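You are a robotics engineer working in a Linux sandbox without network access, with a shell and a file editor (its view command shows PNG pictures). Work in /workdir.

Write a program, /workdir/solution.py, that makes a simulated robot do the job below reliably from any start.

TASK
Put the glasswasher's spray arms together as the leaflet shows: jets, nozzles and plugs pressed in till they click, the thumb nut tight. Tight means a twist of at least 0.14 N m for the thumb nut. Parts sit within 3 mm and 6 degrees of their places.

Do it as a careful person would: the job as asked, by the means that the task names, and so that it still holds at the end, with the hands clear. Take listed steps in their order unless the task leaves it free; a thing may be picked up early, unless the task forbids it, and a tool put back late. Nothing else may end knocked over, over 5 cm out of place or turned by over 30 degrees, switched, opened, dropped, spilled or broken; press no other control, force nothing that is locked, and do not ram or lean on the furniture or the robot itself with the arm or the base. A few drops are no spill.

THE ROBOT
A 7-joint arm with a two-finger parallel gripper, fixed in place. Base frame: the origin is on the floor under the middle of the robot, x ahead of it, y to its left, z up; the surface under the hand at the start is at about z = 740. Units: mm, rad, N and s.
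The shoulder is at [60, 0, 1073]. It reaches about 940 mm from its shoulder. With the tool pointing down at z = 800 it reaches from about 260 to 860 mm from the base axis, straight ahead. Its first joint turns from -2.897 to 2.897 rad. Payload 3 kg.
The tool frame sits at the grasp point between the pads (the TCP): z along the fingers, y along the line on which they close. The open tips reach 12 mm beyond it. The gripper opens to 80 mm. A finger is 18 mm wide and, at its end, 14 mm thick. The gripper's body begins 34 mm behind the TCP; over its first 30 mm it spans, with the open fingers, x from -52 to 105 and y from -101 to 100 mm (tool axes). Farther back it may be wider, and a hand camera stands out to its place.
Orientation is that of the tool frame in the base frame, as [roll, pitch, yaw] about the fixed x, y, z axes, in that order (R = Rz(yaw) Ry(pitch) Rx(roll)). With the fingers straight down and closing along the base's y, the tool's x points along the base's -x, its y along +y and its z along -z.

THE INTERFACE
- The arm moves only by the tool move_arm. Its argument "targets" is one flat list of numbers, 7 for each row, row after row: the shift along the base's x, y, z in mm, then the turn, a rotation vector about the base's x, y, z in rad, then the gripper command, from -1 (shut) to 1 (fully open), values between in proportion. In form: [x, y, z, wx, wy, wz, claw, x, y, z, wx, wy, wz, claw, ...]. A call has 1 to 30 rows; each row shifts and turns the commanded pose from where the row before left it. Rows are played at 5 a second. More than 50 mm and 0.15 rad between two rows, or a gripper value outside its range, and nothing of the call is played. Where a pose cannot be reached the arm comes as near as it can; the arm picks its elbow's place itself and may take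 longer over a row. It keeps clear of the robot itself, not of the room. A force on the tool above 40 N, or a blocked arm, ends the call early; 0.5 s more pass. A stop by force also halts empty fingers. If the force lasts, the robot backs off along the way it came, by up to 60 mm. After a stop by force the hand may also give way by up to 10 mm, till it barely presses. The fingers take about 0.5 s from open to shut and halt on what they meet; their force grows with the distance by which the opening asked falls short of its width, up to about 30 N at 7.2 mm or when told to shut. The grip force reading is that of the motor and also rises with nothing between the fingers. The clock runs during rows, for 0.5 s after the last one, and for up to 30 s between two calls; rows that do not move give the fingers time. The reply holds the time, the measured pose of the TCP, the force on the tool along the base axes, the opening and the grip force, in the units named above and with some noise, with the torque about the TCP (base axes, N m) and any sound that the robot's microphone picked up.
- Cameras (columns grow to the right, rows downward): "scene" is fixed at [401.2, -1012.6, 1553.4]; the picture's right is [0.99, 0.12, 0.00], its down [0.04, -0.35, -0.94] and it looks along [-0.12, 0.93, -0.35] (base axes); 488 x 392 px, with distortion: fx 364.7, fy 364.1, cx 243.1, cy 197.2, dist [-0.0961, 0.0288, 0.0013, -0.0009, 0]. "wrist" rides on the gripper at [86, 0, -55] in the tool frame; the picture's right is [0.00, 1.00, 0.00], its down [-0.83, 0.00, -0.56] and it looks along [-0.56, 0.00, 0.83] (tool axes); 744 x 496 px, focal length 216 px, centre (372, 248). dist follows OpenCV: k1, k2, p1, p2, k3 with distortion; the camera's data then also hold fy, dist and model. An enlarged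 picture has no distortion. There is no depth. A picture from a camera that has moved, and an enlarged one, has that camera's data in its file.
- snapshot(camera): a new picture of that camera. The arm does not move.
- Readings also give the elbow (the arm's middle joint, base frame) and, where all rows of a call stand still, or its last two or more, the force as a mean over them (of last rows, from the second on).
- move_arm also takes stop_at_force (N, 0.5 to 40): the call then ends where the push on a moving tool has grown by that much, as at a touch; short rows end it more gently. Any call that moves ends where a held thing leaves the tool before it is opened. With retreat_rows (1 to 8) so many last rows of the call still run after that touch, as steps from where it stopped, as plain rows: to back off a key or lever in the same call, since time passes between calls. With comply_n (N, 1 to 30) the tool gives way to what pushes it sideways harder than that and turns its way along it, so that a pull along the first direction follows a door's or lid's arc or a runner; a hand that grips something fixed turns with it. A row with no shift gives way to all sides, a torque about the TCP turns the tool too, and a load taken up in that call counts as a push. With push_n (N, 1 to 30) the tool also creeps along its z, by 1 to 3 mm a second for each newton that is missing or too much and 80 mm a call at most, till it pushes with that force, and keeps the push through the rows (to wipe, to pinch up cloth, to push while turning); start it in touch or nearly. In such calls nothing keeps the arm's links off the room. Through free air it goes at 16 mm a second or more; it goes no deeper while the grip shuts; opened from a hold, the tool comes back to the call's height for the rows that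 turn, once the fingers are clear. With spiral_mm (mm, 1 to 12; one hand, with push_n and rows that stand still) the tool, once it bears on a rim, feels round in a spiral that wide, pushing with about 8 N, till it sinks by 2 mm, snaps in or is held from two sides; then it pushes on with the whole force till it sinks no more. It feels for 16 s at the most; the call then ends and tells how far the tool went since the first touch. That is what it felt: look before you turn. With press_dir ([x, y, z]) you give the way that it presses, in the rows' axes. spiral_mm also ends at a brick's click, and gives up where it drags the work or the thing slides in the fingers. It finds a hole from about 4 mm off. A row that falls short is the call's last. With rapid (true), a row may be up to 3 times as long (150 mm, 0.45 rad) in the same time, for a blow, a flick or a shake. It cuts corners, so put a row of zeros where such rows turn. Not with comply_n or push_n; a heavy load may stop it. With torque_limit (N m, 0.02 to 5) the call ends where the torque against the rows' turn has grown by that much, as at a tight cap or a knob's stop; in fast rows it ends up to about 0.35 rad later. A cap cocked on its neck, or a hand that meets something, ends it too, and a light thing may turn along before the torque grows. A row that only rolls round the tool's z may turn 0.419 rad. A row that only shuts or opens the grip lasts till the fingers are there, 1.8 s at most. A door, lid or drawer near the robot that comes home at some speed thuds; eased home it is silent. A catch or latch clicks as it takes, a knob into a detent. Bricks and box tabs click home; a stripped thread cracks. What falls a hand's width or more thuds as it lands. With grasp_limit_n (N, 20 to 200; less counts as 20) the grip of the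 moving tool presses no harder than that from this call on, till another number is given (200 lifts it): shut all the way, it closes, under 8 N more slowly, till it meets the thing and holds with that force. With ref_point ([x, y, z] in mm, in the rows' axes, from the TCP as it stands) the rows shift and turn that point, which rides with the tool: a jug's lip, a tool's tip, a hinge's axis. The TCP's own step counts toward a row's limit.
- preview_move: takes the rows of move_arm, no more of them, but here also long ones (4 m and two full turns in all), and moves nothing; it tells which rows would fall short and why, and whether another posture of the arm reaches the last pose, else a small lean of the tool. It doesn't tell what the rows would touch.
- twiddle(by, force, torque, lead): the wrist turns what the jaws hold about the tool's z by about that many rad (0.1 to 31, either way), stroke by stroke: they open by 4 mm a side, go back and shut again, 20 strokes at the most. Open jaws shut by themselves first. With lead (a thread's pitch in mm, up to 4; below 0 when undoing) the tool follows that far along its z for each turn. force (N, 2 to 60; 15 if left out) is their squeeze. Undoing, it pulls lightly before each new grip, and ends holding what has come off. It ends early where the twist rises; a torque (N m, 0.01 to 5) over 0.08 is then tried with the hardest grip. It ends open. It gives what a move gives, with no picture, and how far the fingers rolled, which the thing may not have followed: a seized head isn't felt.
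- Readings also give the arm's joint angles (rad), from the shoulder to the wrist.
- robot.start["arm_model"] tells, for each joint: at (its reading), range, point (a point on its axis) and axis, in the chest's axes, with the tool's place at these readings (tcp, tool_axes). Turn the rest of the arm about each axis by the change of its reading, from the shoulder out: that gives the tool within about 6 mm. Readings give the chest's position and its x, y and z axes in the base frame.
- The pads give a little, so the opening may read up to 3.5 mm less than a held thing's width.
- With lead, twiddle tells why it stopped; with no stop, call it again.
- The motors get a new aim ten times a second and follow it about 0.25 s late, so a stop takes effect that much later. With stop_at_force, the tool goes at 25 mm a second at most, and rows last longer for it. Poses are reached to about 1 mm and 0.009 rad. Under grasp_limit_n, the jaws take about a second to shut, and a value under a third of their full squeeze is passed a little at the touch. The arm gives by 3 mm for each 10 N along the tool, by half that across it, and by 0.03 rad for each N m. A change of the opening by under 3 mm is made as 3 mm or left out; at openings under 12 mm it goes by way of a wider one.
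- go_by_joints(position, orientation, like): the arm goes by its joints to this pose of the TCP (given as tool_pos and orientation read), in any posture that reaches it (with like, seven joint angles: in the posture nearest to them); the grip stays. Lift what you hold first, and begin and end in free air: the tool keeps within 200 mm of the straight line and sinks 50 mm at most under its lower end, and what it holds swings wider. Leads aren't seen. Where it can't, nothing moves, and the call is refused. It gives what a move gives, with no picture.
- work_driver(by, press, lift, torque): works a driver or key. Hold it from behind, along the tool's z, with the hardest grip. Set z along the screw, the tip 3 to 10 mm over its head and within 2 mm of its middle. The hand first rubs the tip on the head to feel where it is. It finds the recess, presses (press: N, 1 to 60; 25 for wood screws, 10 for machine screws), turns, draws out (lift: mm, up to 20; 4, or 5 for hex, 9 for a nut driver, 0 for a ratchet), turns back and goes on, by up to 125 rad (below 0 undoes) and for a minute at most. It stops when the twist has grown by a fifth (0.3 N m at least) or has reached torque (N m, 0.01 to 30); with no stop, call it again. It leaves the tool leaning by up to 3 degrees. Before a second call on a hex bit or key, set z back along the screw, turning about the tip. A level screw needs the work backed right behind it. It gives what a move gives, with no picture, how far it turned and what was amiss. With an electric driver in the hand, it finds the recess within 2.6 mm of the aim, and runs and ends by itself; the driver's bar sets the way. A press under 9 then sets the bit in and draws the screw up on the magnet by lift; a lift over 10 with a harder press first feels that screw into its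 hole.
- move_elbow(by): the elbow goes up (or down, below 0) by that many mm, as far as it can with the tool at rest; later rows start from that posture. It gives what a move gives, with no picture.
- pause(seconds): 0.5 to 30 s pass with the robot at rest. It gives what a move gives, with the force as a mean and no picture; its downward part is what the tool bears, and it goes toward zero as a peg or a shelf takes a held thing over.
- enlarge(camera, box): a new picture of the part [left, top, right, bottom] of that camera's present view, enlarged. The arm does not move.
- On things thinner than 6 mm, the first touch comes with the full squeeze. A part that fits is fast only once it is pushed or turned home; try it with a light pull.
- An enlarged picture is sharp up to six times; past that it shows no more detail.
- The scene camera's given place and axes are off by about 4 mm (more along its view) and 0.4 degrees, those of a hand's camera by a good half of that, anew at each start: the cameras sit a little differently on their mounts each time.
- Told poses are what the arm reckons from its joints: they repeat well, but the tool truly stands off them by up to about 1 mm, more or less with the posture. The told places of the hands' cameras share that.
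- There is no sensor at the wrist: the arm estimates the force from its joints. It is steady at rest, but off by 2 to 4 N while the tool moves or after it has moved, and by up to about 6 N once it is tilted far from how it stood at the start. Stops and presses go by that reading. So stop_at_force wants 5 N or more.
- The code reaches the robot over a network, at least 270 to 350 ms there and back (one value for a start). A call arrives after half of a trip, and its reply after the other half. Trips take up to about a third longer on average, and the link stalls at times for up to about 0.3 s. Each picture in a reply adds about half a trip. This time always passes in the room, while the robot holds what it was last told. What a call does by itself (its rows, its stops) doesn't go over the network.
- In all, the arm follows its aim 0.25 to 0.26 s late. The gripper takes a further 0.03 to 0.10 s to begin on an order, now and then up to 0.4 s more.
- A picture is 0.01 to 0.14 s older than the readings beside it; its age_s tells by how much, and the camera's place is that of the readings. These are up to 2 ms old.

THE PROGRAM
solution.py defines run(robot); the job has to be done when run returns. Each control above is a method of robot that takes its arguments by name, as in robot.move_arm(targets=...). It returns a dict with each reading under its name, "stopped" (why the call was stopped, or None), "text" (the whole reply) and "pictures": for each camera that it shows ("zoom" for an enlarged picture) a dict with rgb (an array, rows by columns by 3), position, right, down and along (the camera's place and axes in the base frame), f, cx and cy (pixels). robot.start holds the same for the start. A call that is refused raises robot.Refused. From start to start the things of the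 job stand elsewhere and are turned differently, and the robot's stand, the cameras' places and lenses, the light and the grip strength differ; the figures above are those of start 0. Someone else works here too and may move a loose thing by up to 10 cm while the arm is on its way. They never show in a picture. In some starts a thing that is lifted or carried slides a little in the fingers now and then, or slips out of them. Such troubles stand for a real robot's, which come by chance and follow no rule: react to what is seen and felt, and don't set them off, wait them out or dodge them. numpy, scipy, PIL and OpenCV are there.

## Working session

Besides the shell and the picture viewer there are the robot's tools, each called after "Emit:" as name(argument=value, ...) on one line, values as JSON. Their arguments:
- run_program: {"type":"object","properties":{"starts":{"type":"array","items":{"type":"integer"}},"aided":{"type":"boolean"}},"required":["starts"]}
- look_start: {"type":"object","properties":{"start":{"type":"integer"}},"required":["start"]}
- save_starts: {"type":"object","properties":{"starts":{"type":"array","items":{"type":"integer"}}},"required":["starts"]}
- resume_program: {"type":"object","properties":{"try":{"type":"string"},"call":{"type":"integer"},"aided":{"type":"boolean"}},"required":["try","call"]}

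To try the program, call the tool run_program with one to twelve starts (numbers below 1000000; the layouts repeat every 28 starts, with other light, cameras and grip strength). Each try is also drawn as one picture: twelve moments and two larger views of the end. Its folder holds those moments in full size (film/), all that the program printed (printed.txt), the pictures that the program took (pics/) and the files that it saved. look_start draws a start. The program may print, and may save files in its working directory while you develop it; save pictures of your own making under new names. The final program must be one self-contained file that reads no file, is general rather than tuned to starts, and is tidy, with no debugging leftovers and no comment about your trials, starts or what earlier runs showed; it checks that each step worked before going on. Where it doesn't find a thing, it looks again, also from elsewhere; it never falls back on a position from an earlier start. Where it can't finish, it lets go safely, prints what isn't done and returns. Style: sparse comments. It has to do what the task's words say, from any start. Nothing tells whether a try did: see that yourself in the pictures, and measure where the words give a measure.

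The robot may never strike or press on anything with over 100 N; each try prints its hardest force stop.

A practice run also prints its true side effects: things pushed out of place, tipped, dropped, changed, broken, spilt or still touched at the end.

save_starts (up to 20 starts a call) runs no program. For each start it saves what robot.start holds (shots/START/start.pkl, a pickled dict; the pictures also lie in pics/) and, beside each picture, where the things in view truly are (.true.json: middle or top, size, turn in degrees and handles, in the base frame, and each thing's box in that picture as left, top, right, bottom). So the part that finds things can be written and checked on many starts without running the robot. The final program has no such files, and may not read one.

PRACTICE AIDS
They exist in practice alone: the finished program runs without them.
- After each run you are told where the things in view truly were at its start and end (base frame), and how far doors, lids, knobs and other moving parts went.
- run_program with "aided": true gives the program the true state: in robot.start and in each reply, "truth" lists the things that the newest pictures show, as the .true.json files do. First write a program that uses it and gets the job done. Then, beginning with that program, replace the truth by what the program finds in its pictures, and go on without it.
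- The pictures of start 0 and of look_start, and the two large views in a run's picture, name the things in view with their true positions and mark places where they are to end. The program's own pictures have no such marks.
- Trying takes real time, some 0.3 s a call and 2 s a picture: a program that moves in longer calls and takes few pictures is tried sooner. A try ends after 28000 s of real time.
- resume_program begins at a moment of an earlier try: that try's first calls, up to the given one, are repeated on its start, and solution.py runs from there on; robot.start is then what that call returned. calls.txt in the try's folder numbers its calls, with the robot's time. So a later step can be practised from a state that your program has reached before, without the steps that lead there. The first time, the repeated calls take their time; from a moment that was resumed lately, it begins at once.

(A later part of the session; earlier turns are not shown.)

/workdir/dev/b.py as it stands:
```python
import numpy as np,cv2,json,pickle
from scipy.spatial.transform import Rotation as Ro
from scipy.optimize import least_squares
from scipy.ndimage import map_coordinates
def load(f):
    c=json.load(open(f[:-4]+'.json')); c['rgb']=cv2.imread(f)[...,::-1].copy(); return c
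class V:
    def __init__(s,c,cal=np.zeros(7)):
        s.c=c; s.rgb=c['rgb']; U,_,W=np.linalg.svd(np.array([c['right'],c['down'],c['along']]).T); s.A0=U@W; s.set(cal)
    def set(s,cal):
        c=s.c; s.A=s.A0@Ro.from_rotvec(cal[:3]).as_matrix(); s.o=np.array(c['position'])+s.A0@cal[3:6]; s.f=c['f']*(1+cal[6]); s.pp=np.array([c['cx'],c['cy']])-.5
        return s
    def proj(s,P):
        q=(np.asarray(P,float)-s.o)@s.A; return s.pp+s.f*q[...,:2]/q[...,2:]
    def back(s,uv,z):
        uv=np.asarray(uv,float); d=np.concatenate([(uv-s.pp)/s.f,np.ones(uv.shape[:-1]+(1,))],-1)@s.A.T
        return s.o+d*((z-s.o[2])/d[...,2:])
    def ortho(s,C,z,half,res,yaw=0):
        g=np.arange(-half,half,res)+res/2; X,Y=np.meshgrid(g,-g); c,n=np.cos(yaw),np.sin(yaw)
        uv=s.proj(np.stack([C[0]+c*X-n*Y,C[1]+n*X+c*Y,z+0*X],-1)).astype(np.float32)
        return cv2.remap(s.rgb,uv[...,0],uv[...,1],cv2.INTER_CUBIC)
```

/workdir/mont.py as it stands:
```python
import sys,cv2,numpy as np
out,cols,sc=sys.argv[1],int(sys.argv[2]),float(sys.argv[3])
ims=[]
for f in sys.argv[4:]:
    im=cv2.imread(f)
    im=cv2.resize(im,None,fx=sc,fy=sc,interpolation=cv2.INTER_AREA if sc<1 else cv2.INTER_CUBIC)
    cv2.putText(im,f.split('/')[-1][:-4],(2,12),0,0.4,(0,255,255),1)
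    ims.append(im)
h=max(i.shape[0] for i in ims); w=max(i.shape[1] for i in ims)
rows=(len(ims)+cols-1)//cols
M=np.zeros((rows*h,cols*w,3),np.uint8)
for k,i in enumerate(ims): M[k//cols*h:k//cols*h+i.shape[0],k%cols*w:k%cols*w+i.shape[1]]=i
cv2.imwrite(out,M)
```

```bash
cd /workdir; cat dev/cal.py; cat dev/prof.py; ls runs/008_start0/pics | head -50; python3 -c "
import pickle
d=pickle.load(open('shots/0/start.pkl','rb'));print(d.keys());print(d['arm_model']);print(d['pictures']['wrist'].keys(), d['pictures']['scene'].keys())"
```

```text
import sys; sys.path.insert(0,'dev')
from b import *
L=pickle.load(open('runs/007_start0/cal.pkl','rb'))
vs=[V(l[1]) for l in L]
u=np.array([1,1,0])/2**.5; w=np.array([-1,1,0])/2**.5
H=[np.array([583,209,758.])+u*45*i+w*50*j for i in range(3) for j in range(-2,2) if not(j==0 and i<2)]
obs=[]
for k,v in enumerate(vs):
    g=v.rgb.astype(np.float32).mean(2)
    for i,h in enumerate(H):
        c=h.copy(); r=5.5; th=np.linspace(0,2*np.pi,48,endpoint=False); D=np.c_[np.cos(th),np.sin(th),0*th]
        uv=v.proj(h)
        if not(25<uv[0]<720 and 25<uv[1]<470): continue
        # coarse
        gg=np.arange(-11,11,.25); X,Y=np.meshgrid(gg,gg); P=v.proj(np.stack([h[0]+X,h[1]+Y,758+0*X],-1)); I=map_coordinates(g,[P[...,1],P[...,0]],order=1)
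        m=I<np.percentile(I,80)*.85
        c[0]+=X[m].mean(); c[1]+=Y[m].mean(); r=(m.sum()/16/np.pi)**.5
        for it in range(3):
            t=np.arange(-1.5,1.51,.05); P=v.proj(c+D[:,None]*(r+t)[None,:,None]); I=map_coordinates(g,[P[...,1],P[...,0]],order=3)
            G=np.diff(I,axis=1); j=G.argmax(1); e=r+t[j]+.025
            A=np.c_[D[:,:2],np.ones(48)]; x=np.linalg.lstsq(A,e,rcond=None)[0]; res=e-A@x; c[:2]+=x[:2]; r=x[2]
        if res.std()<.12: obs.append((k,i,v.proj(c),r,c.copy()))
print(len(obs))
for i in range(len(H)): print(i,[(o[0],np.round(o[4][:2]-H[i][:2],1).tolist(),round(o[3],2)) for o in obs if o[1]==i])
for usef in(0,1):
  def f(x):
    cal=np.r_[x[:6],x[6]*usef]; P=np.c_[x[8:].reshape(-1,2),np.full(len(H),x[7])]
    for v in vs: v.set(cal)
    return np.concatenate([(vs[k].proj(P[i])-uv)*200/vs[k].f for k,i,uv,*_ in obs]+[x[6:7]*.01,x[3:6]*.01])
  r=least_squares(f,np.r_[np.zeros(7),758,np.array(H)[:,:2].ravel()],x_scale='jac')
  print(np.round(r.x[:8],4),r.fun.std(),np.round(np.sqrt(np.diag(np.linalg.inv(r.jac.T@r.jac)))[:8]*.1,4))
  P=r.x[8:].reshape(-1,2); print(np.round(np.c_[P@u[:2],P@w[:2]],1).tolist())
  for k in range(6): print(k,np.round(r.fun[:-4].reshape(-1,2)[[o[0]==k for o in obs]].mean(0),2))
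import sys; sys.path.insert(0,'dev')
from b import *
cal=np.array([2.5e-3,-1.7e-3,-3.6e-3,.2,1.654,1.87,0])
def frame(a):
    a=a/np.linalg.norm(a); e=np.cross(a,[0,0,1.] if abs(a[2])<.9 else [1.,0,0]); e/=np.linalg.norm(e); return np.c_[e,np.cross(a,e),a]
th=np.linspace(0,2*np.pi,72,endpoint=False)
def outline(v,prof,c,a):
    F=frame(a); hs=[]
    for pi,piece in enumerate(prof):
        P=np.concatenate([c+np.c_[r*np.cos(th),r*np.sin(th),h+0*th]@F.T for r,h in piece]); uv=v.proj(P)
        idx=cv2.convexHull(uv.astype(np.float32),returnPoints=False)[:,0]; hs.append((uv[idx],idx))
    out=[]
    for k,(h,idx) in enumerate(hs):
        for i in range(len(h)):
            j=(i+1)%len(h); d=h[j]-h[i]; l=np.linalg.norm(d); n=np.array([d[1],-d[0]])/l
            if n@(h[i]-h.mean(0))<0: n=-n
            m=max(1,int(l/8))
            for t in (np.arange(m)+.5)/m:
                p=h[i]+t*d
                if any(cv2.pointPolygonTest(o.astype(np.float32),tuple(map(float,p)),True)>-4 for q,(o,_) in enumerate(hs) if q!=k): continue
                out.append((k,idx[i],idx[j],t,p,n))
    return out
def pts(prof,c,a,o):
    F=frame(a); P=[np.concatenate([c+np.c_[r*np.cos(th),r*np.sin(th),h+0*th]@F.T for r,h in piece]) for piece in prof]
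    return np.array([P[k][i]*(1-t)+P[k][j]*t for k,i,j,t,*_ in o])
feat={'b':lambda I:I[...,2]-(I[...,0]+I[...,1])/2,'r':lambda I:I[...,0]-(I[...,2]+I[...,1])/2,'y':lambda I:(I[...,0]*.7+I[...,1]*.3)-I[...,2]}
ALL=[]
def fit(col,g0,objs,files):
    vs=[V(load(f),cal) for f in files]; Fs=[cv2.GaussianBlur(feat[col](v.rgb.astype(np.float32)),(0,0),1) for v in vs]
    prof=lambda g:[[(g[0],0),(g[0],g[1]-g[2]),(g[3],g[1])],[(g[4],0),(g[4],-g[5]+g[6]),(g[7],-g[5])]]
    x=np.r_[g0,np.concatenate([np.r_[c,0,0] for c,a in objs])]
    def pose(x,i): y=x[8+5*i:13+5*i]; return y[:3],frame(np.array(objs[i][1],float))@np.r_[y[3:],1]/np.linalg.norm(np.r_[y[3:],1])
    for it,rng in enumerate([4,3,2,1.5,1,1,.7,.7]):
        M=[]
        for i in range(len(objs)):
            c,a=pose(x,i)
            for v,Fi in zip(vs,Fs):
                uv=v.proj(c); z=(c-v.o)@v.A[:,2]
                if z<0 or not(30<uv[0]<714 and 30<uv[1]<466): continue
                o=outline(v,prof(x),c,a); p=np.array([q[4] for q in o]); n=np.array([q[5] for q in o]); s=v.f/z
                t=np.arange(-rng*s-1,rng*s+1,.25); S=p[:,None]+n[:,None]*t[None,:,None]; I=map_coordinates(Fi,[S[...,1],S[...,0]],order=1,mode='nearest')
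                G=I[:,:-4]-I[:,4:]; j=G.argmax(1); e=t[j]+.5; ok=G.max(1)>4
                M.append((i,v,[q for q,k in zip(o,ok) if k],(p+n*e[:,None])[ok],n[ok],s))
        def f(y):
            return np.concatenate([((v.proj(pts(prof(y),*pose(y,i),o))-e)*n).sum(1)/s for i,v,o,e,n,s in M if len(o)]+[(y[:8]-g0)*(30 if it<4 else .3)])
        r=least_squares(f,x,loss='cauchy',f_scale=rng/6,max_nfev=12); x=r.x
    print(col,'R,H,ch,rtop,rs,L,cs,rtip',np.round(x[:8],2),np.median(abs(r.fun)),len(M))
    ims=[]
    for i,v,o,e,n,s in M:
        if s<4 or not len(o): continue
        im=v.rgb[...,::-1].copy()
        for q in outline(v,prof(x),*pose(x,i)): cv2.circle(im,tuple(np.round(q[4]).astype(int)),1,(0,255,0),-1)
        ims.append(cv2.getRectSubPix(im,(380,380),tuple(map(float,e.mean(0)))))
    ALL.extend(ims[-4:])
    for i in range(len(objs)): print('  ',*[np.round(q,2) for q in pose(x,i)])

import glob
P='runs/008_start0/pics/%03d_zoom.png'
fit('b',[10.5,16,3,7.5,5.8,9,2.5,4],[([531.2,325,748.5],[0,0,1]),([769,215,754],[.9,.42,0])],[P%i for i in(83,85,88,107,110)]+['runs/005_start0/pics/020_zoom.png'])
fit('y',[8.5,18,3,6,4,9,2.5,2.2],[([550.5,191.5,752],[.95,-.27,0])],[P%i for i in(90,93,95)])
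fit('r',[12,15,2,10,7.8,9,2.5,6],[([843,321,758.5],[0,0,-1]),([628.5,393,759.5],[0,0,1])],[P%i for i in(98,100,103,105)])
ALL+=[ALL[0]*0]*(12-len(ALL)); cv2.imwrite('pics/m.png',np.vstack([np.hstack(ALL[i:i+4]) for i in(0,4,8)]))000_scene.json
000_scene.png
000_wrist.json
000_wrist.png
033_zoom.json
033_zoom.png
035_zoom.json
035_zoom.png
039_zoom.json
039_zoom.png
040_zoom.json
040_zoom.png
044_zoom.json
044_zoom.png
045_zoom.json
045_zoom.png
049_zoom.json
049_zoom.png
052_zoom.json
052_zoom.png
055_zoom.json
055_zoom.png
057_zoom.json
057_zoom.png
059_zoom.json
059_zoom.png
062_zoom.json
062_zoom.png
065_zoom.json
065_zoom.png
066_zoom.json
066_zoom.png
075_zoom.json
075_zoom.png
083_zoom.json
083_zoom.png
085_zoom.json
085_zoom.png
088_zoom.json
088_zoom.png
090_zoom.json
090_zoom.png
093_zoom.json
093_zoom.png
095_zoom.json
095_zoom.png
098_zoom.json
098_zoom.png
100_zoom.json
100_zoom.png
dict_keys(['stopped', 'text', 'clock', 'tool_pos', 'orientation', 'force', 'moment', 'width', 'gripper_force', 'joint angles', 'elbow', 'chest position', 'chest axes', 'pictures', 'arm_model'])
{'at': [1.14982, -0.19286, 0.01257, 2.49093, 0.00349, 0.84422, 1.15977], 'range': [[-2.86234, 2.86234], [-1.72788, 1.72788], [-2.86234, 2.86234], [0.10472, 3.03687], [-2.86234, 2.86234], [-0.57596, 3.12414], [-3.64774, 2.07694]], 'point': [[60.0, 0.0, 0.0], [60.0, 0.0, 0.0], [35.2, -55.3, 310.1], [67.4, 19.0, 326.0], [203.6, 332.4, 132.3], [203.6, 332.4, 132.3], [238.8, 413.0, 25.2]], 'axis': [[0.0, 0.0, 1.0], [-0.9127, 0.4087, 0.0], [-0.0784, -0.175, 0.9815], [-0.9176, 0.3975, -0.0024], [0.2984, 0.6848, -0.6648], [-0.9167, 0.3996, 0.0002], [-0.0004, -0.0004, -1.0]], 'slides': [False, False, False, False, False, False, False], 'tcp': [238.7, 413.0, -74.8], 'tool_axes': [[-1.0, 0.0001, 0.0004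], [0.0001, 1.0, -0.0004], [-0.0004, -0.0004, -1.0]]}
dict_keys(['position', 'right', 'down', 'along', 'f', 'cx', 'cy', 'age_s', 'rgb']) dict_keys(['position', 'right', 'down', 'along', 'f', 'cx', 'cy', 'fy', 'dist', 'model', 'age_s', 'rgb'])
```

```bash
mkdir -p /workdir/src; cd /workdir; cat > src/10_head.py <<'EOF'
"""Assembles the glasswasher's spray arms with the wrist camera and the gripper."""
import cv2
import numpy as np
from scipy import ndimage
from scipy.optimize import least_squares
from scipy.spatial.transform import Rotation

UP = np.array([0.0, 0.0, 1.0])
CAMERA_AT = np.array([86.0, 0.0, -55.0])
CAMERA_AXES = np.array([[0.0, -0.829, -0.559], [1.0, 0.0, 0.0], [0.0, -0.559, 0.829]])


def unit(v):
    v = np.asarray(v, float)
    return v / (np.linalg.norm(v, axis=-1, keepdims=True) + 1e-12)


def norm(v):
    return np.linalg.norm(v, axis=-1)


def rot(v):
    return Rotation.from_rotvec(v).as_matrix()


def rotvec(m):
    return Rotation.from_matrix(m).as_rotvec()


def rot_z(a):
    return rot(np.multiply.outer(a, UP))


def heading(a):
    return np.stack([np.cos(a), np.sin(a), 0 * np.asarray(a, float)], -1)


def bearing(v):
    v = np.asarray(v)
    return np.arctan2(v[..., 1], v[..., 0])


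def wrap(a, period=2 * np.pi):
    return (a + period / 2) % period - period / 2


def at_height(p, z):
    return np.array([p[0], p[1], z], float)


def frame_about(axis):
    side = unit(np.cross(axis, UP if abs(axis[2]) < 0.9 else [1.0, 0.0, 0.0]))
    return np.column_stack([side, np.cross(axis, side), axis])


def tool_frame(yaw, tilt=0.0):
    """Fingers down with the camera facing yaw; a positive tilt raises the camera."""
    return rot_z(yaw) @ rot(np.multiply.outer(tilt, [0.0, 1.0, 0.0])) @ np.diag([-1.0, 1.0, -1.0])


EOF
cat > src/20_kin.py <<'EOF'
class Kinematics:
    """Forward and inverse kinematics of the arm, for many postures at once."""

    def __init__(self, start):
        model = start["arm_model"]
        axes, origin = np.array(start["chest axes"]).T, np.array(start["chest position"])
        self.points = np.array(model["point"]) @ axes.T + origin
        self.axes = unit(np.array(model["axis"]) @ axes.T)
        self.tcp = axes @ model["tcp"] + origin
        self.tool = Rotation.from_matrix(axes @ np.array(model["tool_axes"]).T).as_matrix()
        self.zero = np.array(model["at"])
        self.low, self.high = np.array(model["range"]).T
        self.cross = np.cross(np.eye(3), self.axes[:, None, :])
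        self.shoulder = self.points[0]

    def forward(self, q):
        d = (np.atleast_2d(q) - self.zero)[..., None, None]
        turns = np.eye(3) + np.sin(d) * self.cross + (1 - np.cos(d)) * (self.cross @ self.cross)
        R, t = np.broadcast_to(np.eye(3), (len(d), 3, 3)), np.zeros((len(d), 3))
        points, axes = [], []
        for i in range(7):
            points.append(R @ self.points[i] + t)
            axes.append(R @ self.axes[i])
            R = R @ turns[:, i]
            t = points[-1] - R @ self.points[i]
        return R @ self.tcp + t, R @ self.tool, np.stack(points, 1), np.stack(axes, 1)

    def linearise(self, q, p, R):
        here, frame, points, axes = self.forward(q)
        jac = np.concatenate([np.cross(axes, here[:, None] - points) / 400, axes], 2)
        return np.hstack([(p - here) / 400, rotvec(R @ frame.transpose(0, 2, 1))]), jac

    def solve(self, p, R, seed, steps=25, relax=0.0):
        """Postures that reach the poses, and whether they do; relax eases them off the limits."""
        q = np.array(np.broadcast_to(seed, (len(p), 7)))
        for k in range(steps):
            error, jac = self.linearise(q, p, R)
            flat = jac.transpose(0, 2, 1)
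            inverse = jac @ np.linalg.inv(flat @ jac + (2e-3 if k < steps - 4 else 2e-4) * np.eye(6))
            move = inverse @ error[..., None]
            if relax and k < steps - 4:
                pull = np.maximum(self.low + 0.5 - q, 0) - np.maximum(q - self.high + 0.5, 0)
                pull[:, 2] -= 0.5 * q[:, 2]
                move += relax * (np.eye(7) - inverse @ flat) @ pull[..., None]
            move = move[..., 0]
            move /= np.maximum(1, np.abs(move).max(1, keepdims=True) / 0.5)
            q = np.clip(q + move, self.low + 0.03, self.high - 0.03)
        return q, norm(self.linearise(q, p, R)[0]) < 0.004

    def postures(self, p, R):
        """Elbow-up postures for the poses."""
        azimuth = bearing(p - self.shoulder)
        side = R[:, :, 1]
        spin = wrap(bearing(side) - np.pi / 2 - azimuth - 0.78) + 0.78
        seed = np.tile([0.0, 0.3, 0.0, 1.8, 0.0, 1.0, 0.0], (len(p), 1))
        seed[:, 0], seed[:, 6] = azimuth, np.clip(-spin, self.low[6] + 0.2, self.high[6] - 0.2)
        return self.solve(p, R, seed, relax=0.5)

    def ease(self, q):
        """Room to the nearest joint limit, and distance from a singular posture."""
        jac = self.linearise(q, np.zeros(3), np.eye(3))[1]
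        room = np.minimum(q - self.low, self.high - q).min(1)
        return room, np.linalg.svd(jac, compute_uv=False)[:, -1]


EOF
cat > dev/t1.py <<'EOF'
import pickle,time
exec(open('src/10_head.py').read()+open('src/20_kin.py').read())
np.set_printoptions(precision=2,suppress=True,linewidth=200)
K=Kinematics(pickle.load(open('shots/0/start.pkl','rb')))
for r,z in((400,760),(550,820),(700,820),(800,820),(870,760)):
  print('r',r,'z',z)
  for tilt in(-60,-45,-25,0,25,45,65,90):
    yaw=np.radians(np.arange(0,360,30)); R=tool_frame(yaw+1,np.radians(tilt)+0*yaw); p=np.tile(K.shoulder*[1,1,0]+heading(1.)*r+UP*z,(12,1))
    t=time.time(); q,ok=K.postures(p,R); a,b=K.ease(q)
    print('%4d'%tilt,' '.join('%4.2f/%4.2f'%(x,y) if o else '    -    ' for o,x,y in zip(ok,a,b)))
print(time.time()-t)
EOF
python3 dev/t1.py; pip list 2>/dev/null | head -40
```

```text
r 400 z 760
 -60     -     0.33/0.41 0.49/0.43 0.68/0.46 0.75/0.43 0.67/0.39 0.51/0.38 0.39/0.39 0.03/0.42     -         -         -    
 -45     -     0.40/0.33 0.47/0.33 0.59/0.40 0.75/0.44 0.68/0.42 0.51/0.41 0.38/0.42 0.09/0.44 0.11/0.46     -         -    
 -25     -     0.09/0.29 0.48/0.20 0.50/0.27 0.56/0.36 0.63/0.44 0.51/0.45 0.36/0.44 0.16/0.38 0.34/0.31     -     0.09/0.29
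   0 0.36/0.23 0.36/0.23 0.36/0.23 0.36/0.23 0.36/0.23 0.36/0.23 0.36/0.23 0.39/0.18 0.39/0.18 0.36/0.23 0.36/0.23 0.36/0.23
  25 0.65/0.45 0.63/0.44 0.56/0.36 0.50/0.27 0.48/0.20 0.09/0.29     -         -     0.48/0.20 0.50/0.27 0.56/0.36 0.63/0.44
  45 0.94/0.41 0.88/0.42 0.75/0.44 0.59/0.40 0.47/0.33 0.40/0.33     -         -     0.47/0.33 0.59/0.40 0.75/0.44 0.88/0.42
  65 0.89/0.37 0.92/0.38 0.96/0.43 0.72/0.46 0.50/0.46 0.33/0.42     -         -     0.50/0.46 0.72/0.46 0.96/0.43 0.92/0.38
  90 0.56/0.28 0.61/0.32 0.73/0.39 0.85/0.45 0.65/0.48 0.41/0.42     -         -     0.65/0.48 0.85/0.45 0.73/0.39 0.61/0.32
r 550 z 820
 -60     -         -     0.82/0.42 1.06/0.42 0.90/0.33 0.72/0.24 0.51/0.18 0.26/0.24     -         -         -         -    
 -45     -     0.14/0.36 0.81/0.34 0.99/0.41 1.03/0.37 0.80/0.31 0.51/0.28 0.28/0.31     -         -         -     0.13/0.34
 -25 0.38/0.20 0.58/0.13 0.79/0.27 0.89/0.38 1.03/0.39 0.83/0.37 0.51/0.36 0.25/0.37     -     0.06/0.36 0.20/0.26 0.58/0.13
   0 0.82/0.39 0.82/0.39 0.82/0.39 0.82/0.39 0.82/0.39 0.82/0.39 0.51/0.39 0.20/0.38 0.20/0.38 0.51/0.39 0.82/0.39 0.82/0.39
  25 1.12/0.36 1.14/0.37 1.04/0.39 0.89/0.38 0.79/0.27 0.58/0.13 0.38/0.20 0.44/0.17 0.79/0.27 0.89/0.38 1.04/0.39 1.14/0.37
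  45 0.88/0.28 0.93/0.31 1.05/0.37 0.99/0.41 0.81/0.34 0.13/0.36     -         -     0.81/0.35 0.99/0.41 1.05/0.37 0.93/0.31
  65 0.50/0.13 0.64/0.21 0.85/0.32 1.04/0.41 0.82/0.44 0.53/0.39     -         -     0.82/0.45 1.04/0.41 0.85/0.32 0.64/0.21
  90     -         -     0.55/0.25 0.81/0.39 0.91/0.47 0.52/0.49     -         -     0.91/0.47 0.81/0.39 0.55/0.25     -    
r 700 z 820
 -60     -     0.23/0.34 0.93/0.37 0.72/0.27     -         -         -         -         -         -         -     0.23/0.33
 -45 0.14/0.28 0.41/0.31 0.97/0.34 0.82/0.29 0.50/0.10     -         -         -         -         -     0.05/0.31 0.41/0.31
 -25 0.67/0.30 0.84/0.28 0.99/0.33 0.91/0.31 0.78/0.23 0.65/0.16 0.51/0.11 0.16/0.16     -     0.20/0.30 0.45/0.33 0.84/0.28
   0 0.95/0.32 0.95/0.32 0.95/0.32 0.95/0.32 0.95/0.32 0.95/0.32 0.51/0.32 0.17/0.31 0.17/0.31 0.51/0.32 0.95/0.32 0.95/0.32
  25 0.57/0.11 0.64/0.15 0.78/0.23 0.91/0.31 0.99/0.33 0.84/0.28 0.51/0.30 0.27/0.32 0.58/0.33 0.91/0.31 0.78/0.23 0.64/0.15
  45     -         -     0.50/0.10 0.82/0.29 0.97/0.34 0.41/0.31 0.14/0.28 0.44/0.16 0.97/0.34 0.82/0.29 0.50/0.10     -    
  65     -         -         -     0.67/0.26 0.91/0.38 0.19/0.29     -         -     0.91/0.38 0.67/0.26     -         -    
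  90     -         -         -     0.41/0.18 0.74/0.38     -         -         -     0.74/0.38 0.41/0.18     -         -    
r 800 z 820
 -60 0.03/0.29 0.36/0.31 0.65/0.26     -         -         -         -         -         -         -         -     0.36/0.32
 -45 0.38/0.27 0.74/0.21 0.68/0.25     -         -         -         -         -         -         -     0.27/0.24 0.47/0.21
 -25 0.77/0.30 0.75/0.27 0.67/0.21 0.33/0.00     -         -         -         -         -     0.31/0.00 0.64/0.21 0.75/0.27
   0 0.49/0.08 0.49/0.08 0.49/0.08 0.49/0.08 0.49/0.08 0.49/0.08 0.49/0.08 0.05/0.08 0.05/0.08 0.49/0.08 0.49/0.08 0.49/0.08
  25     -         -         -     0.33/0.00 0.67/0.21 0.75/0.27 0.51/0.30 0.11/0.27 0.41/0.21 0.33/0.00     -         -    
  45     -         -         -         -     0.68/0.25 0.74/0.21 0.38/0.27 0.20/0.24 0.68/0.25     -         -         -    
  65     -         -         -         -     0.63/0.26 0.22/0.36     -     0.10/0.14 0.63/0.26     -         -         -    
  90     -         -         -         -     0.46/0.22     -         -         -     0.46/0.23     -         -         -    
r 870 z 760
 -60 0.20/0.13 0.31/0.12     -         -         -         -         -         -         -         -         -     0.20/0.12
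 -45 0.34/0.17 0.32/0.12     -         -         -         -         -         -         -         -         -     0.32/0.12
 -25     -         -         -         -         -         -         -         -         -         -         -         -    
   0     -         -         -         -         -         -         -         -         -         -         -         -    
  25     -         -         -         -         -         -         -         -         -         -         -         -    
  45     -         -         -         -         -     0.32/0.12 0.34/0.17     -         -         -         -         -    
  65     -         -         -         -         -     0.29/0.12 0.11/0.09     -         -         -         -         -    
  90     -         -         -         -         -         -         -         -         -         -         -         -    
0.013957500457763672
```

```bash
cd /workdir; cat src/10_head.py src/20_kin.py - > solution.py <<'EOF'
import time
def run(robot):
    np.set_printoptions(precision=3,suppress=True,linewidth=200)
    L=open('log.txt','w')
    def log(*a): print(*a,file=L,flush=True)
    K=Kinematics(robot.start); log(time.time())
    az=bearing(np.array(robot.start['tool_pos'])-K.shoulder)
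    def gj(p,R):
        q,ok=K.postures(p[None],R[None])
        try: r=robot.go_by_joints(position=p.tolist(),orientation=Rotation.from_matrix(R).as_euler('xyz').tolist(),like=q[0].tolist())
        except robot.Refused as e: log('refused',ok,e); return
        log(r['clock'],ok,np.array(r['tool_pos'])-p,rotvec(Rotation.from_euler('xyz',r['orientation']).as_matrix()@R.T),np.array(r['joint angles'])-q[0],q[0],r['stopped'],[t for t in r['text'].split('\n') if ':' not in t[:16]])
    b=K.shoulder*[1,1,0]
    gj(b+heading(az)*420+UP*1230,tool_frame(az,0.1))
    robot.snapshot(camera='wrist')
    gj(b+heading(1.0)*420+UP*1230,tool_frame(1.0,0.1))
    robot.snapshot(camera='wrist')
    robot.enlarge(camera='wrist',box=[372,70,744,318])
    robot.enlarge(camera='wrist',box=[100,70,472,318])
    for y,t in((1.57,.78),(1.57,-.78),(-1.57,-.78),(3.14,0),(-1.57,1.3),(0,0)):
        gj(b+heading(az)*520+UP*1100,tool_frame(az+y,t))
    log(time.time())
EOF
```

```text
(no output)
```

Emit:
run_program(starts=[3,4,5,18])

```text
start 3: the program ran to its end; ended at 34 s after 12 calls; force stops 0; side effects: none; picture: runs/015_start3/film.png
truly, at the start (base frame, mm): spray arm hub middle [488.0, 526.0, 806.0], turned 98.0 degrees; wash arm middle [315.0, 616.0, 772.0], turned 45.0 degrees; rinse arm middle [244.0, 700.0, 753.0], turned 24.0 degrees; bearing bush middle [636.0, 287.0, 750.0], turned -18.0 degrees; arm spacer middle [741.0, 273.0, 754.0], turned -133.0 degrees; thrust washer middle [498.0, 291.0, 745.0], turned -54.0 degrees; wash jet middle [781.0, 328.0, 755.0], turned 27.0 degrees; wash jet middle [548.0, 173.0, 761.0], turned -45.0 degrees; wash jet middle [556.0, 349.0, 752.0], turned -162.0 degrees; wash jet middle [580.0, 205.0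, 761.0], turned -45.0 degrees; wash jet middle [707.0, 95.0, 752.0], turned -74.0 degrees; wash jet middle [724.0, 369.0, 756.0], turned 173.0 degrees; end plug middle [832.0, 219.0, 752.0], turned -29.0 degrees; end plug middle [782.0, 171.0, 752.0], turned -165.0 degrees; rinse nozzle middle [600.0, 77.0, 752.0], turned 45.0 degrees; rinse nozzle middle [619.0, 103.0, 762.0], turned -45.0 degrees
truly, at the end (base frame, mm): spray arm hub middle [488.0, 526.0, 806.0], turned 98.0 degrees; wash arm middle [315.0, 616.0, 772.0], turned 45.0 degrees; rinse arm middle [244.0, 700.0, 753.0], turned 24.0 degrees; bearing bush middle [636.0, 287.0, 750.0], turned -18.0 degrees; arm spacer middle [741.0, 273.0, 754.0], turned -133.0 degrees; thrust washer middle [498.0, 291.0, 745.0], turned -54.0 degrees; wash jet middle [781.0, 328.0, 755.0], turned 27.0 degrees; wash jet middle [548.0, 173.0, 761.0], turned -45.0 degrees; wash jet middle [556.0, 349.0, 752.0], turned -162.0 degrees; wash jet middle [580.0, 205.0, 761.0], turned -45.0 degrees; wash jet middle [707.0, 95.0, 752.0], turned -74.0 degrees; wash jet middle [724.0, 369.0, 756.0], turned 173.0 degrees; end plug middle [832.0, 219.0, 752.0], turned -29.0 degrees; end plug middle [782.0, 171.0, 752.0], turned -165.0 degrees; rinse nozzle middle [600.0, 77.0, 752.0], turned 45.0 degrees; rinse nozzle middle [619.0, 103.0, 762.0], turned -45.0 degrees

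start 4: the program ran to its end; ended at 35 s after 12 calls; force stops 0; side effects: none; picture: runs/015_start4/film.png
truly, at the start (base frame, mm): spray arm hub middle [386.0, 486.0, 806.0], turned 180.0 degrees; wash arm middle [83.0, 672.0, 772.0], turned -133.0 degrees; rinse arm middle [48.0, 719.0, 753.0], turned 46.0 degrees; bearing bush middle [535.0, 238.0, 750.0], turned 120.0 degrees; arm spacer middle [561.0, 10.0, 750.0], turned 31.0 degrees; thrust washer middle [585.0, 330.0, 749.0], turned -45.0 degrees; wash jet middle [386.0, 262.0, 751.0], turned 46.0 degrees; wash jet middle [442.0, 138.0, 761.0], turned -45.0 degrees; wash jet middle [680.0, 382.0, 752.0], turned 77.0 degrees; wash jet middle [433.0, 100.0, 760.0], turned 179.0 degrees; wash jet middle [485.0, 288.0, 755.0], turned 7.0 degrees; wash jet middle [674.0, 188.0, 754.0], turned 37.0 degrees; end plug middle [586.0, 361.0, 759.0], turned -173.0 degrees; end plug middle [709.0, 222.0, 756.0], turned -28.0 degrees; rinse nozzle middle [475.0, 171.0, 762.0], turned 167.0 degrees; rinse nozzle middle [513.0, 67.0, 762.0], turned -45.0 degrees
truly, at the end (base frame, mm): spray arm hub middle [386.0, 486.0, 806.0], turned 180.0 degrees; wash arm middle [83.0, 672.0, 772.0], turned -133.0 degrees; rinse arm middle [48.0, 719.0, 753.0], turned 46.0 degrees; bearing bush middle [535.0, 238.0, 750.0], turned 120.0 degrees; arm spacer middle [561.0, 10.0, 750.0], turned 31.0 degrees; thrust washer middle [585.0, 330.0, 749.0], turned -45.0 degrees; wash jet middle [386.0, 262.0, 751.0], turned 46.0 degrees; wash jet middle [442.0, 138.0, 761.0], turned -45.0 degrees; wash jet middle [680.0, 382.0, 752.0], turned 77.0 degrees; wash jet middle [433.0, 100.0, 760.0], turned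 179.0 degrees; wash jet middle [485.0, 288.0, 755.0], turned 7.0 degrees; wash jet middle [674.0, 188.0, 754.0], turned 37.0 degrees; end plug middle [586.0, 361.0, 759.0], turned -173.0 degrees; end plug middle [709.0, 222.0, 756.0], turned -28.0 degrees; rinse nozzle middle [475.0, 171.0, 762.0], turned 167.0 degrees; rinse nozzle middle [513.0, 67.0, 762.0], turned -45.0 degrees

start 5: the program ran to its end; ended at 22 s after 12 calls; force stops 0; side effects: none; picture: runs/015_start5/film.png
truly, at the start (base frame, mm): spray arm hub middle [499.0, 552.0, 806.0], turned -17.0 degrees; wash arm middle [259.0, 758.0, 772.0], turned 40.0 degrees; rinse arm middle [195.0, 835.0, 753.0], turned 40.0 degrees; bearing bush middle [674.0, 451.0, 750.0], turned 129.0 degrees; arm spacer middle [746.0, 350.0, 754.0], turned -45.0 degrees; thrust washer middle [750.0, 469.0, 749.0], turned -81.0 degrees; wash jet middle [607.0, 417.0, 756.0], turned 177.0 degrees; wash jet middle [578.0, 236.0, 756.0], turned -152.0 degrees; wash jet middle [811.0, 407.0, 756.0], turned -30.0 degrees; wash jet middle [676.0, 178.0, 756.0], turned -121.0 degrees; wash jet middle [674.0, 363.0, 756.0], turned 125.0 degrees; wash jet middle [527.0, 392.0, 752.0], turned -151.0 degrees; end plug middle [725.0, 412.0, 756.0], turned 133.0 degrees; end plug middle [781.0, 311.0, 756.0], turned -169.0 degrees; rinse nozzle middle [556.0, 262.0, 759.0], turned 34.0 degrees; rinse nozzle middle [714.0, 218.0, 752.0], turned 130.0 degrees
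truly, at the end (base frame, mm): spray arm hub middle [499.0, 552.0, 806.0], turned -17.0 degrees; wash arm middle [259.0, 758.0, 772.0], turned 40.0 degrees; rinse arm middle [195.0, 835.0, 753.0], turned 40.0 degrees; bearing bush middle [674.0, 451.0, 750.0], turned 129.0 degrees; arm spacer middle [746.0, 350.0, 754.0], turned -45.0 degrees; thrust washer middle [750.0, 469.0, 749.0], turned -81.0 degrees; wash jet middle [607.0, 417.0, 756.0], turned 177.0 degrees; wash jet middle [578.0, 236.0, 756.0], turned -152.0 degrees; wash jet middle [811.0, 407.0, 756.0], turned -30.0 degrees; wash jet middle [676.0, 178.0, 756.0], turned -121.0 degrees; wash jet middle [674.0, 363.0, 756.0], turned 125.0 degrees; wash jet middle [527.0, 392.0, 752.0], turned -151.0 degrees; end plug middle [725.0, 412.0, 756.0], turned 133.0 degrees; end plug middle [781.0, 311.0, 756.0], turned -169.0 degrees; rinse nozzle middle [556.0, 262.0, 759.0], turned 34.0 degrees; rinse nozzle middle [714.0, 218.0, 752.0], turned 130.0 degrees

start 18: the program ran to its end; ended at 23 s after 12 calls; force stops 0; side effects: none; picture: runs/015_start18/film.png
truly, at the start (base frame, mm): spray arm hub middle [364.0, 443.0, 806.0], turned 173.0 degrees; wash arm middle [223.0, 667.0, 772.0], turned 44.0 degrees; rinse arm middle [131.0, 776.0, 753.0], turned -140.0 degrees; bearing bush middle [655.0, 305.0, 750.0], turned 131.0 degrees; arm spacer middle [689.0, 246.0, 754.0], turned -115.0 degrees; thrust washer middle [715.0, 374.0, 749.0], turned 104.0 degrees; wash jet middle [473.0, 309.0, 752.0], turned -59.0 degrees; wash jet middle [605.0, 66.0, 756.0], turned 17.0 degrees; wash jet middle [717.0, 42.0, 750.0], turned -149.0 degrees; wash jet middle [531.0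, 142.0, 756.0], turned 120.0 degrees; wash jet middle [653.0, 390.0, 756.0], turned 156.0 degrees; wash jet middle [854.0, 353.0, 752.0], turned 55.0 degrees; end plug middle [819.0, 209.0, 752.0], turned -12.0 degrees; end plug middle [743.0, 209.0, 756.0], turned 57.0 degrees; rinse nozzle middle [583.0, 138.0, 762.0], turned -45.0 degrees; rinse nozzle middle [619.0, 103.0, 762.0], turned -45.0 degrees
truly, at the end (base frame, mm): spray arm hub middle [364.0, 443.0, 806.0], turned 173.0 degrees; wash arm middle [223.0, 667.0, 772.0], turned 44.0 degrees; rinse arm middle [131.0, 776.0, 753.0], turned -140.0 degrees; bearing bush middle [655.0, 305.0, 750.0], turned 131.0 degrees; arm spacer middle [689.0, 246.0, 754.0], turned -115.0 degrees; thrust washer middle [715.0, 374.0, 749.0], turned 104.0 degrees; wash jet middle [473.0, 309.0, 752.0], turned -59.0 degrees; wash jet middle [605.0, 66.0, 756.0], turned 17.0 degrees; wash jet middle [717.0, 42.0, 750.0], turned -149.0 degrees; wash jet middle [531.0, 142.0, 756.0], turned 120.0 degrees; wash jet middle [653.0, 390.0, 756.0], turned 156.0 degrees; wash jet middle [854.0, 353.0, 752.0], turned 55.0 degrees; end plug middle [819.0, 209.0, 752.0], turned -12.0 degrees; end plug middle [743.0, 209.0, 756.0], turned 57.0 degrees; rinse nozzle middle [583.0, 138.0, 762.0], turned -45.0 degrees; rinse nozzle middle [619.0, 103.0, 762.0], turned -45.0 degrees
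```

```bash
cd /workdir; ls runs; for d in runs/01[5-8]*; do cat $d/log.txt; done
```

```text
002_start1
004_start0
005_start0
006_start1
007_start0
008_start0
009_start0
010_start0
011_start0
012_start0
013_start0
014_start0
015_start18
015_start3
015_start4
015_start5
1798217036.5051248
2.1 [ True] [-0.219 -0.611  0.4  ] [-0.003 -0.002  0.003] [ 0.029  0.    -0.024 -0.    -0.01   0.001  0.005] [ 0.908 -0.368 -0.     2.03   0.     1.58  -0.   ] None []
3.9 [ True] [0.073 0.382 0.4  ] [-0.003 -0.002 -0.001] [ 0.016  0.001 -0.01  -0.002 -0.007  0.001  0.007] [ 1.    -0.368 -0.     2.03   0.     1.58  -0.   ] None []
7.9 [ True] [-0.571  0.277 -0.3  ] [-0.005  0.001 -0.001] [-0.083  0.004  0.086 -0.004  0.002  0.007 -0.001] [ 1.162 -0.002 -0.002  2.072 -0.766  1.384 -1.046] None []
11.1 [ True] [-0.371 -0.123  0.2  ] [ 0.004 -0.003  0.005] [ 0.142  0.    -0.142  0.    -0.    -0.001 -0.006] [ 0.654 -0.003  0.002  2.073  0.766  1.383 -2.095] None []
refused [False] it found no way there; nothing moved
14.2 [ True] [-0.671 -0.523  0.2  ] [0.004 0.002 0.003] [-0.014 -0.003  0.012  0.003  0.005 -0.002 -0.007] [ 0.908 -0.103 -0.     2.114 -0.     1.131 -3.14 ] None []
20.6 [ True] [-0.371 -0.323 -0.3  ] [-0.002  0.001 -0.   ] [ 0.011  0.    -0.012  0.     0.001  0.002 -0.   ] [0.521 0.159 0.002 2.046 1.121 1.705 0.853] None []
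23.1 [ True] [-0.071  0.177  0.3  ] [ 0.002 -0.001 -0.   ] [-0.039  0.     0.038 -0.     0.003  0.    -0.003] [ 0.908 -0.103 -0.     2.114 -0.     1.131 -0.   ] None []
1798217063.8843644
1798217036.5502684
1.8 [ True] [-0.107  0.178 -0.2  ] [ 0.001  0.003 -0.003] [ 0.006  0.001 -0.003 -0.    -0.002  0.003  0.003] [-0.065 -0.368 -0.     2.03  -0.     1.58  -0.   ] None []
5.0 [ True] [-0.427  0.182  0.2  ] [-0.003  0.     0.002] [ 0.012  0.001 -0.009 -0.004 -0.005  0.005  0.003] [ 1.    -0.368 -0.     2.03  -0.     1.58  -0.   ] None []
8.8 [ True] [ 0.606 -0.604 -0.1  ] [ 0.003 -0.003  0.   ] [ 0.089 -0.    -0.091  0.     0.002 -0.003 -0.001] [ 0.189 -0.003 -0.002  2.072 -0.766  1.384 -1.046] None []
11.9 [ True] [ 0.306 -0.104 -0.4  ] [-0.001  0.004  0.002] [ 0.336  0.003 -0.337 -0.003 -0.003  0.003  0.002] [-0.319 -0.003  0.002  2.073  0.766  1.383 -2.095] None []
17.8 [False] [-0.694 -0.204  0.2  ] [-0.002 -0.005  0.001] [ 1.465  0.77  -1.705  0.058  0.74  -0.276 -0.492] [ 0.186 -0.004  0.     2.073 -0.766  1.383  2.047] None []
25.1 [ True] [ 0.006 -0.004  0.2  ] [ 0.001  0.002 -0.004] [ 0.077  0.001 -0.075 -0.003 -0.009  0.002  0.011] [-0.065 -0.104  0.     2.115  0.     1.131 -3.14 ] None []
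31.4 [ True] [ 0.206 -0.304  0.2  ] [-0.001 -0.001  0.   ] [ 0.068  0.002 -0.074 -0.004  0.006  0.009 -0.003] [-0.452  0.159  0.002  2.046  1.121  1.705  0.853] None []
34.0 [ True] [-0.394 -0.204  0.4  ] [-0.001  0.004  0.005] [-0.097  0.     0.094 -0.002  0.009  0.005 -0.012] [-0.065 -0.103  0.     2.114  0.     1.131 -0.   ] None []
1798217073.3874595
1798217036.5465655
1.9 [ True] [ 0.268 -0.45   0.1  ] [ 0.002  0.001 -0.001] [ 0.     0.    -0.002 -0.    -0.     0.    -0.   ] [ 0.326 -0.368 -0.     2.03   0.     1.58   0.   ] None []
4.8 [ True] [-0.627  0.582  0.1  ] [0.    0.002 0.001] [ 0.019  0.001 -0.016 -0.002 -0.003  0.001  0.003] [ 1.    -0.368 -0.     2.03   0.     1.58   0.   ] None []
8.9 [ True] [ 0.222 -0.138  0.2  ] [-0.001  0.004 -0.004] [ 0.084  0.002 -0.084 -0.004  0.003  0.005 -0.003] [ 0.579 -0.002 -0.002  2.072 -0.766  1.384 -1.046] None []
12.0 [ True] [0.322 0.562 0.2  ] [-0.    -0.003  0.004] [ 0.317  0.001 -0.316 -0.002 -0.002 -0.001 -0.003] [ 0.072 -0.003  0.002  2.072  0.766  1.383 -2.095] None []
18.1 [False] [0.122 0.662 0.   ] [-0.003  0.003  0.001] [-1.677 -0.721  1.449  0.051  0.694 -0.268 -0.46 ] [ 0.577 -0.003  0.     2.073 -0.766  1.383  2.047] None []
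25.4 [ True] [ 0.122  0.062 -0.3  ] [-0.    -0.     0.001] [-0.101  0.     0.098  0.     0.012 -0.002 -0.01 ] [ 0.326 -0.103 -0.     2.114 -0.     1.131 -3.14 ] None []
31.8 [ True] [0.022 0.062 0.1  ] [0.002 0.001 0.004] [ 0.075  0.003 -0.081 -0.005  0.008  0.012 -0.003] [-0.061  0.159  0.002  2.045  1.121  1.705  0.853] None []
34.4 [ True] [-0.078  0.462  0.3  ] [-0.001 -0.002  0.005] [-0.103 -0.002  0.099 -0.     0.009 -0.002 -0.01 ] [ 0.326 -0.103 -0.     2.114 -0.     1.131  0.   ] None []
1798217074.850008
1798217032.858991
2.4 [ True] [-0.463 -0.299  0.5  ] [ 0.003 -0.003  0.003] [-0.028 -0.003  0.024  0.003  0.007 -0.002 -0.009] [ 1.112 -0.369 -0.     2.03   0.     1.58  -0.   ] None []
3.9 [ True] [-0.127 -0.03   0.5  ] [ 0.001 -0.002 -0.002] [ 0.026 -0.001 -0.021  0.002 -0.009 -0.002  0.009] [ 1.    -0.369 -0.     2.03   0.     1.58  -0.   ] None []
7.6 [ True] [-0.54  -0.063  0.   ] [-0.002 -0.001 -0.003] [-0.184  0.001  0.185 -0.002  0.002  0.003  0.002] [ 1.366 -0.003 -0.002  2.072 -0.766  1.385 -1.046] None []
10.6 [ True] [0.66  0.337 0.3  ] [0.002 0.001 0.001] [ 0.039  0.001 -0.04  -0.003  0.002  0.001 -0.001] [ 0.858 -0.003  0.002  2.073  0.766  1.383 -2.095] None []
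refused [False] it found no way there; nothing moved
13.5 [ True] [ 0.16   0.137 -0.2  ] [ 0.002 -0.005 -0.002] [-0.117 -0.002  0.115  0.001  0.009 -0.004 -0.005] [ 1.112 -0.103 -0.     2.114  0.     1.131 -3.14 ] None []
19.8 [ True] [ 0.36  -0.063 -0.3  ] [ 0.001  0.002 -0.003] [ 0.005  0.    -0.005  0.001  0.003 -0.    -0.001] [0.725 0.159 0.002 2.046 1.121 1.705 0.853] None []
22.3 [ True] [ 0.26  -0.263 -0.5  ] [-0.002  0.001 -0.002] [-0.037  0.001  0.035 -0.     0.003  0.002  0.   ] [ 1.112 -0.104 -0.     2.114  0.     1.131 -0.   ] None []
1798217061.0316184
```

```bash
cd /workdir; ls runs/015_start3/pics; python3 mont.py pics/m.png 2 1 runs/015_start3/pics/002_wrist.png runs/015_start4/pics/002_wrist.png runs/015_start5/pics/004_wrist.png runs/015_start18/pics/004_wrist.png
```

```text
000_scene.json
000_scene.png
000_wrist.json
000_wrist.png
002_wrist.json
002_wrist.png
004_wrist.json
004_wrist.png
006_zoom.json
006_zoom.png
007_zoom.json
007_zoom.png
```

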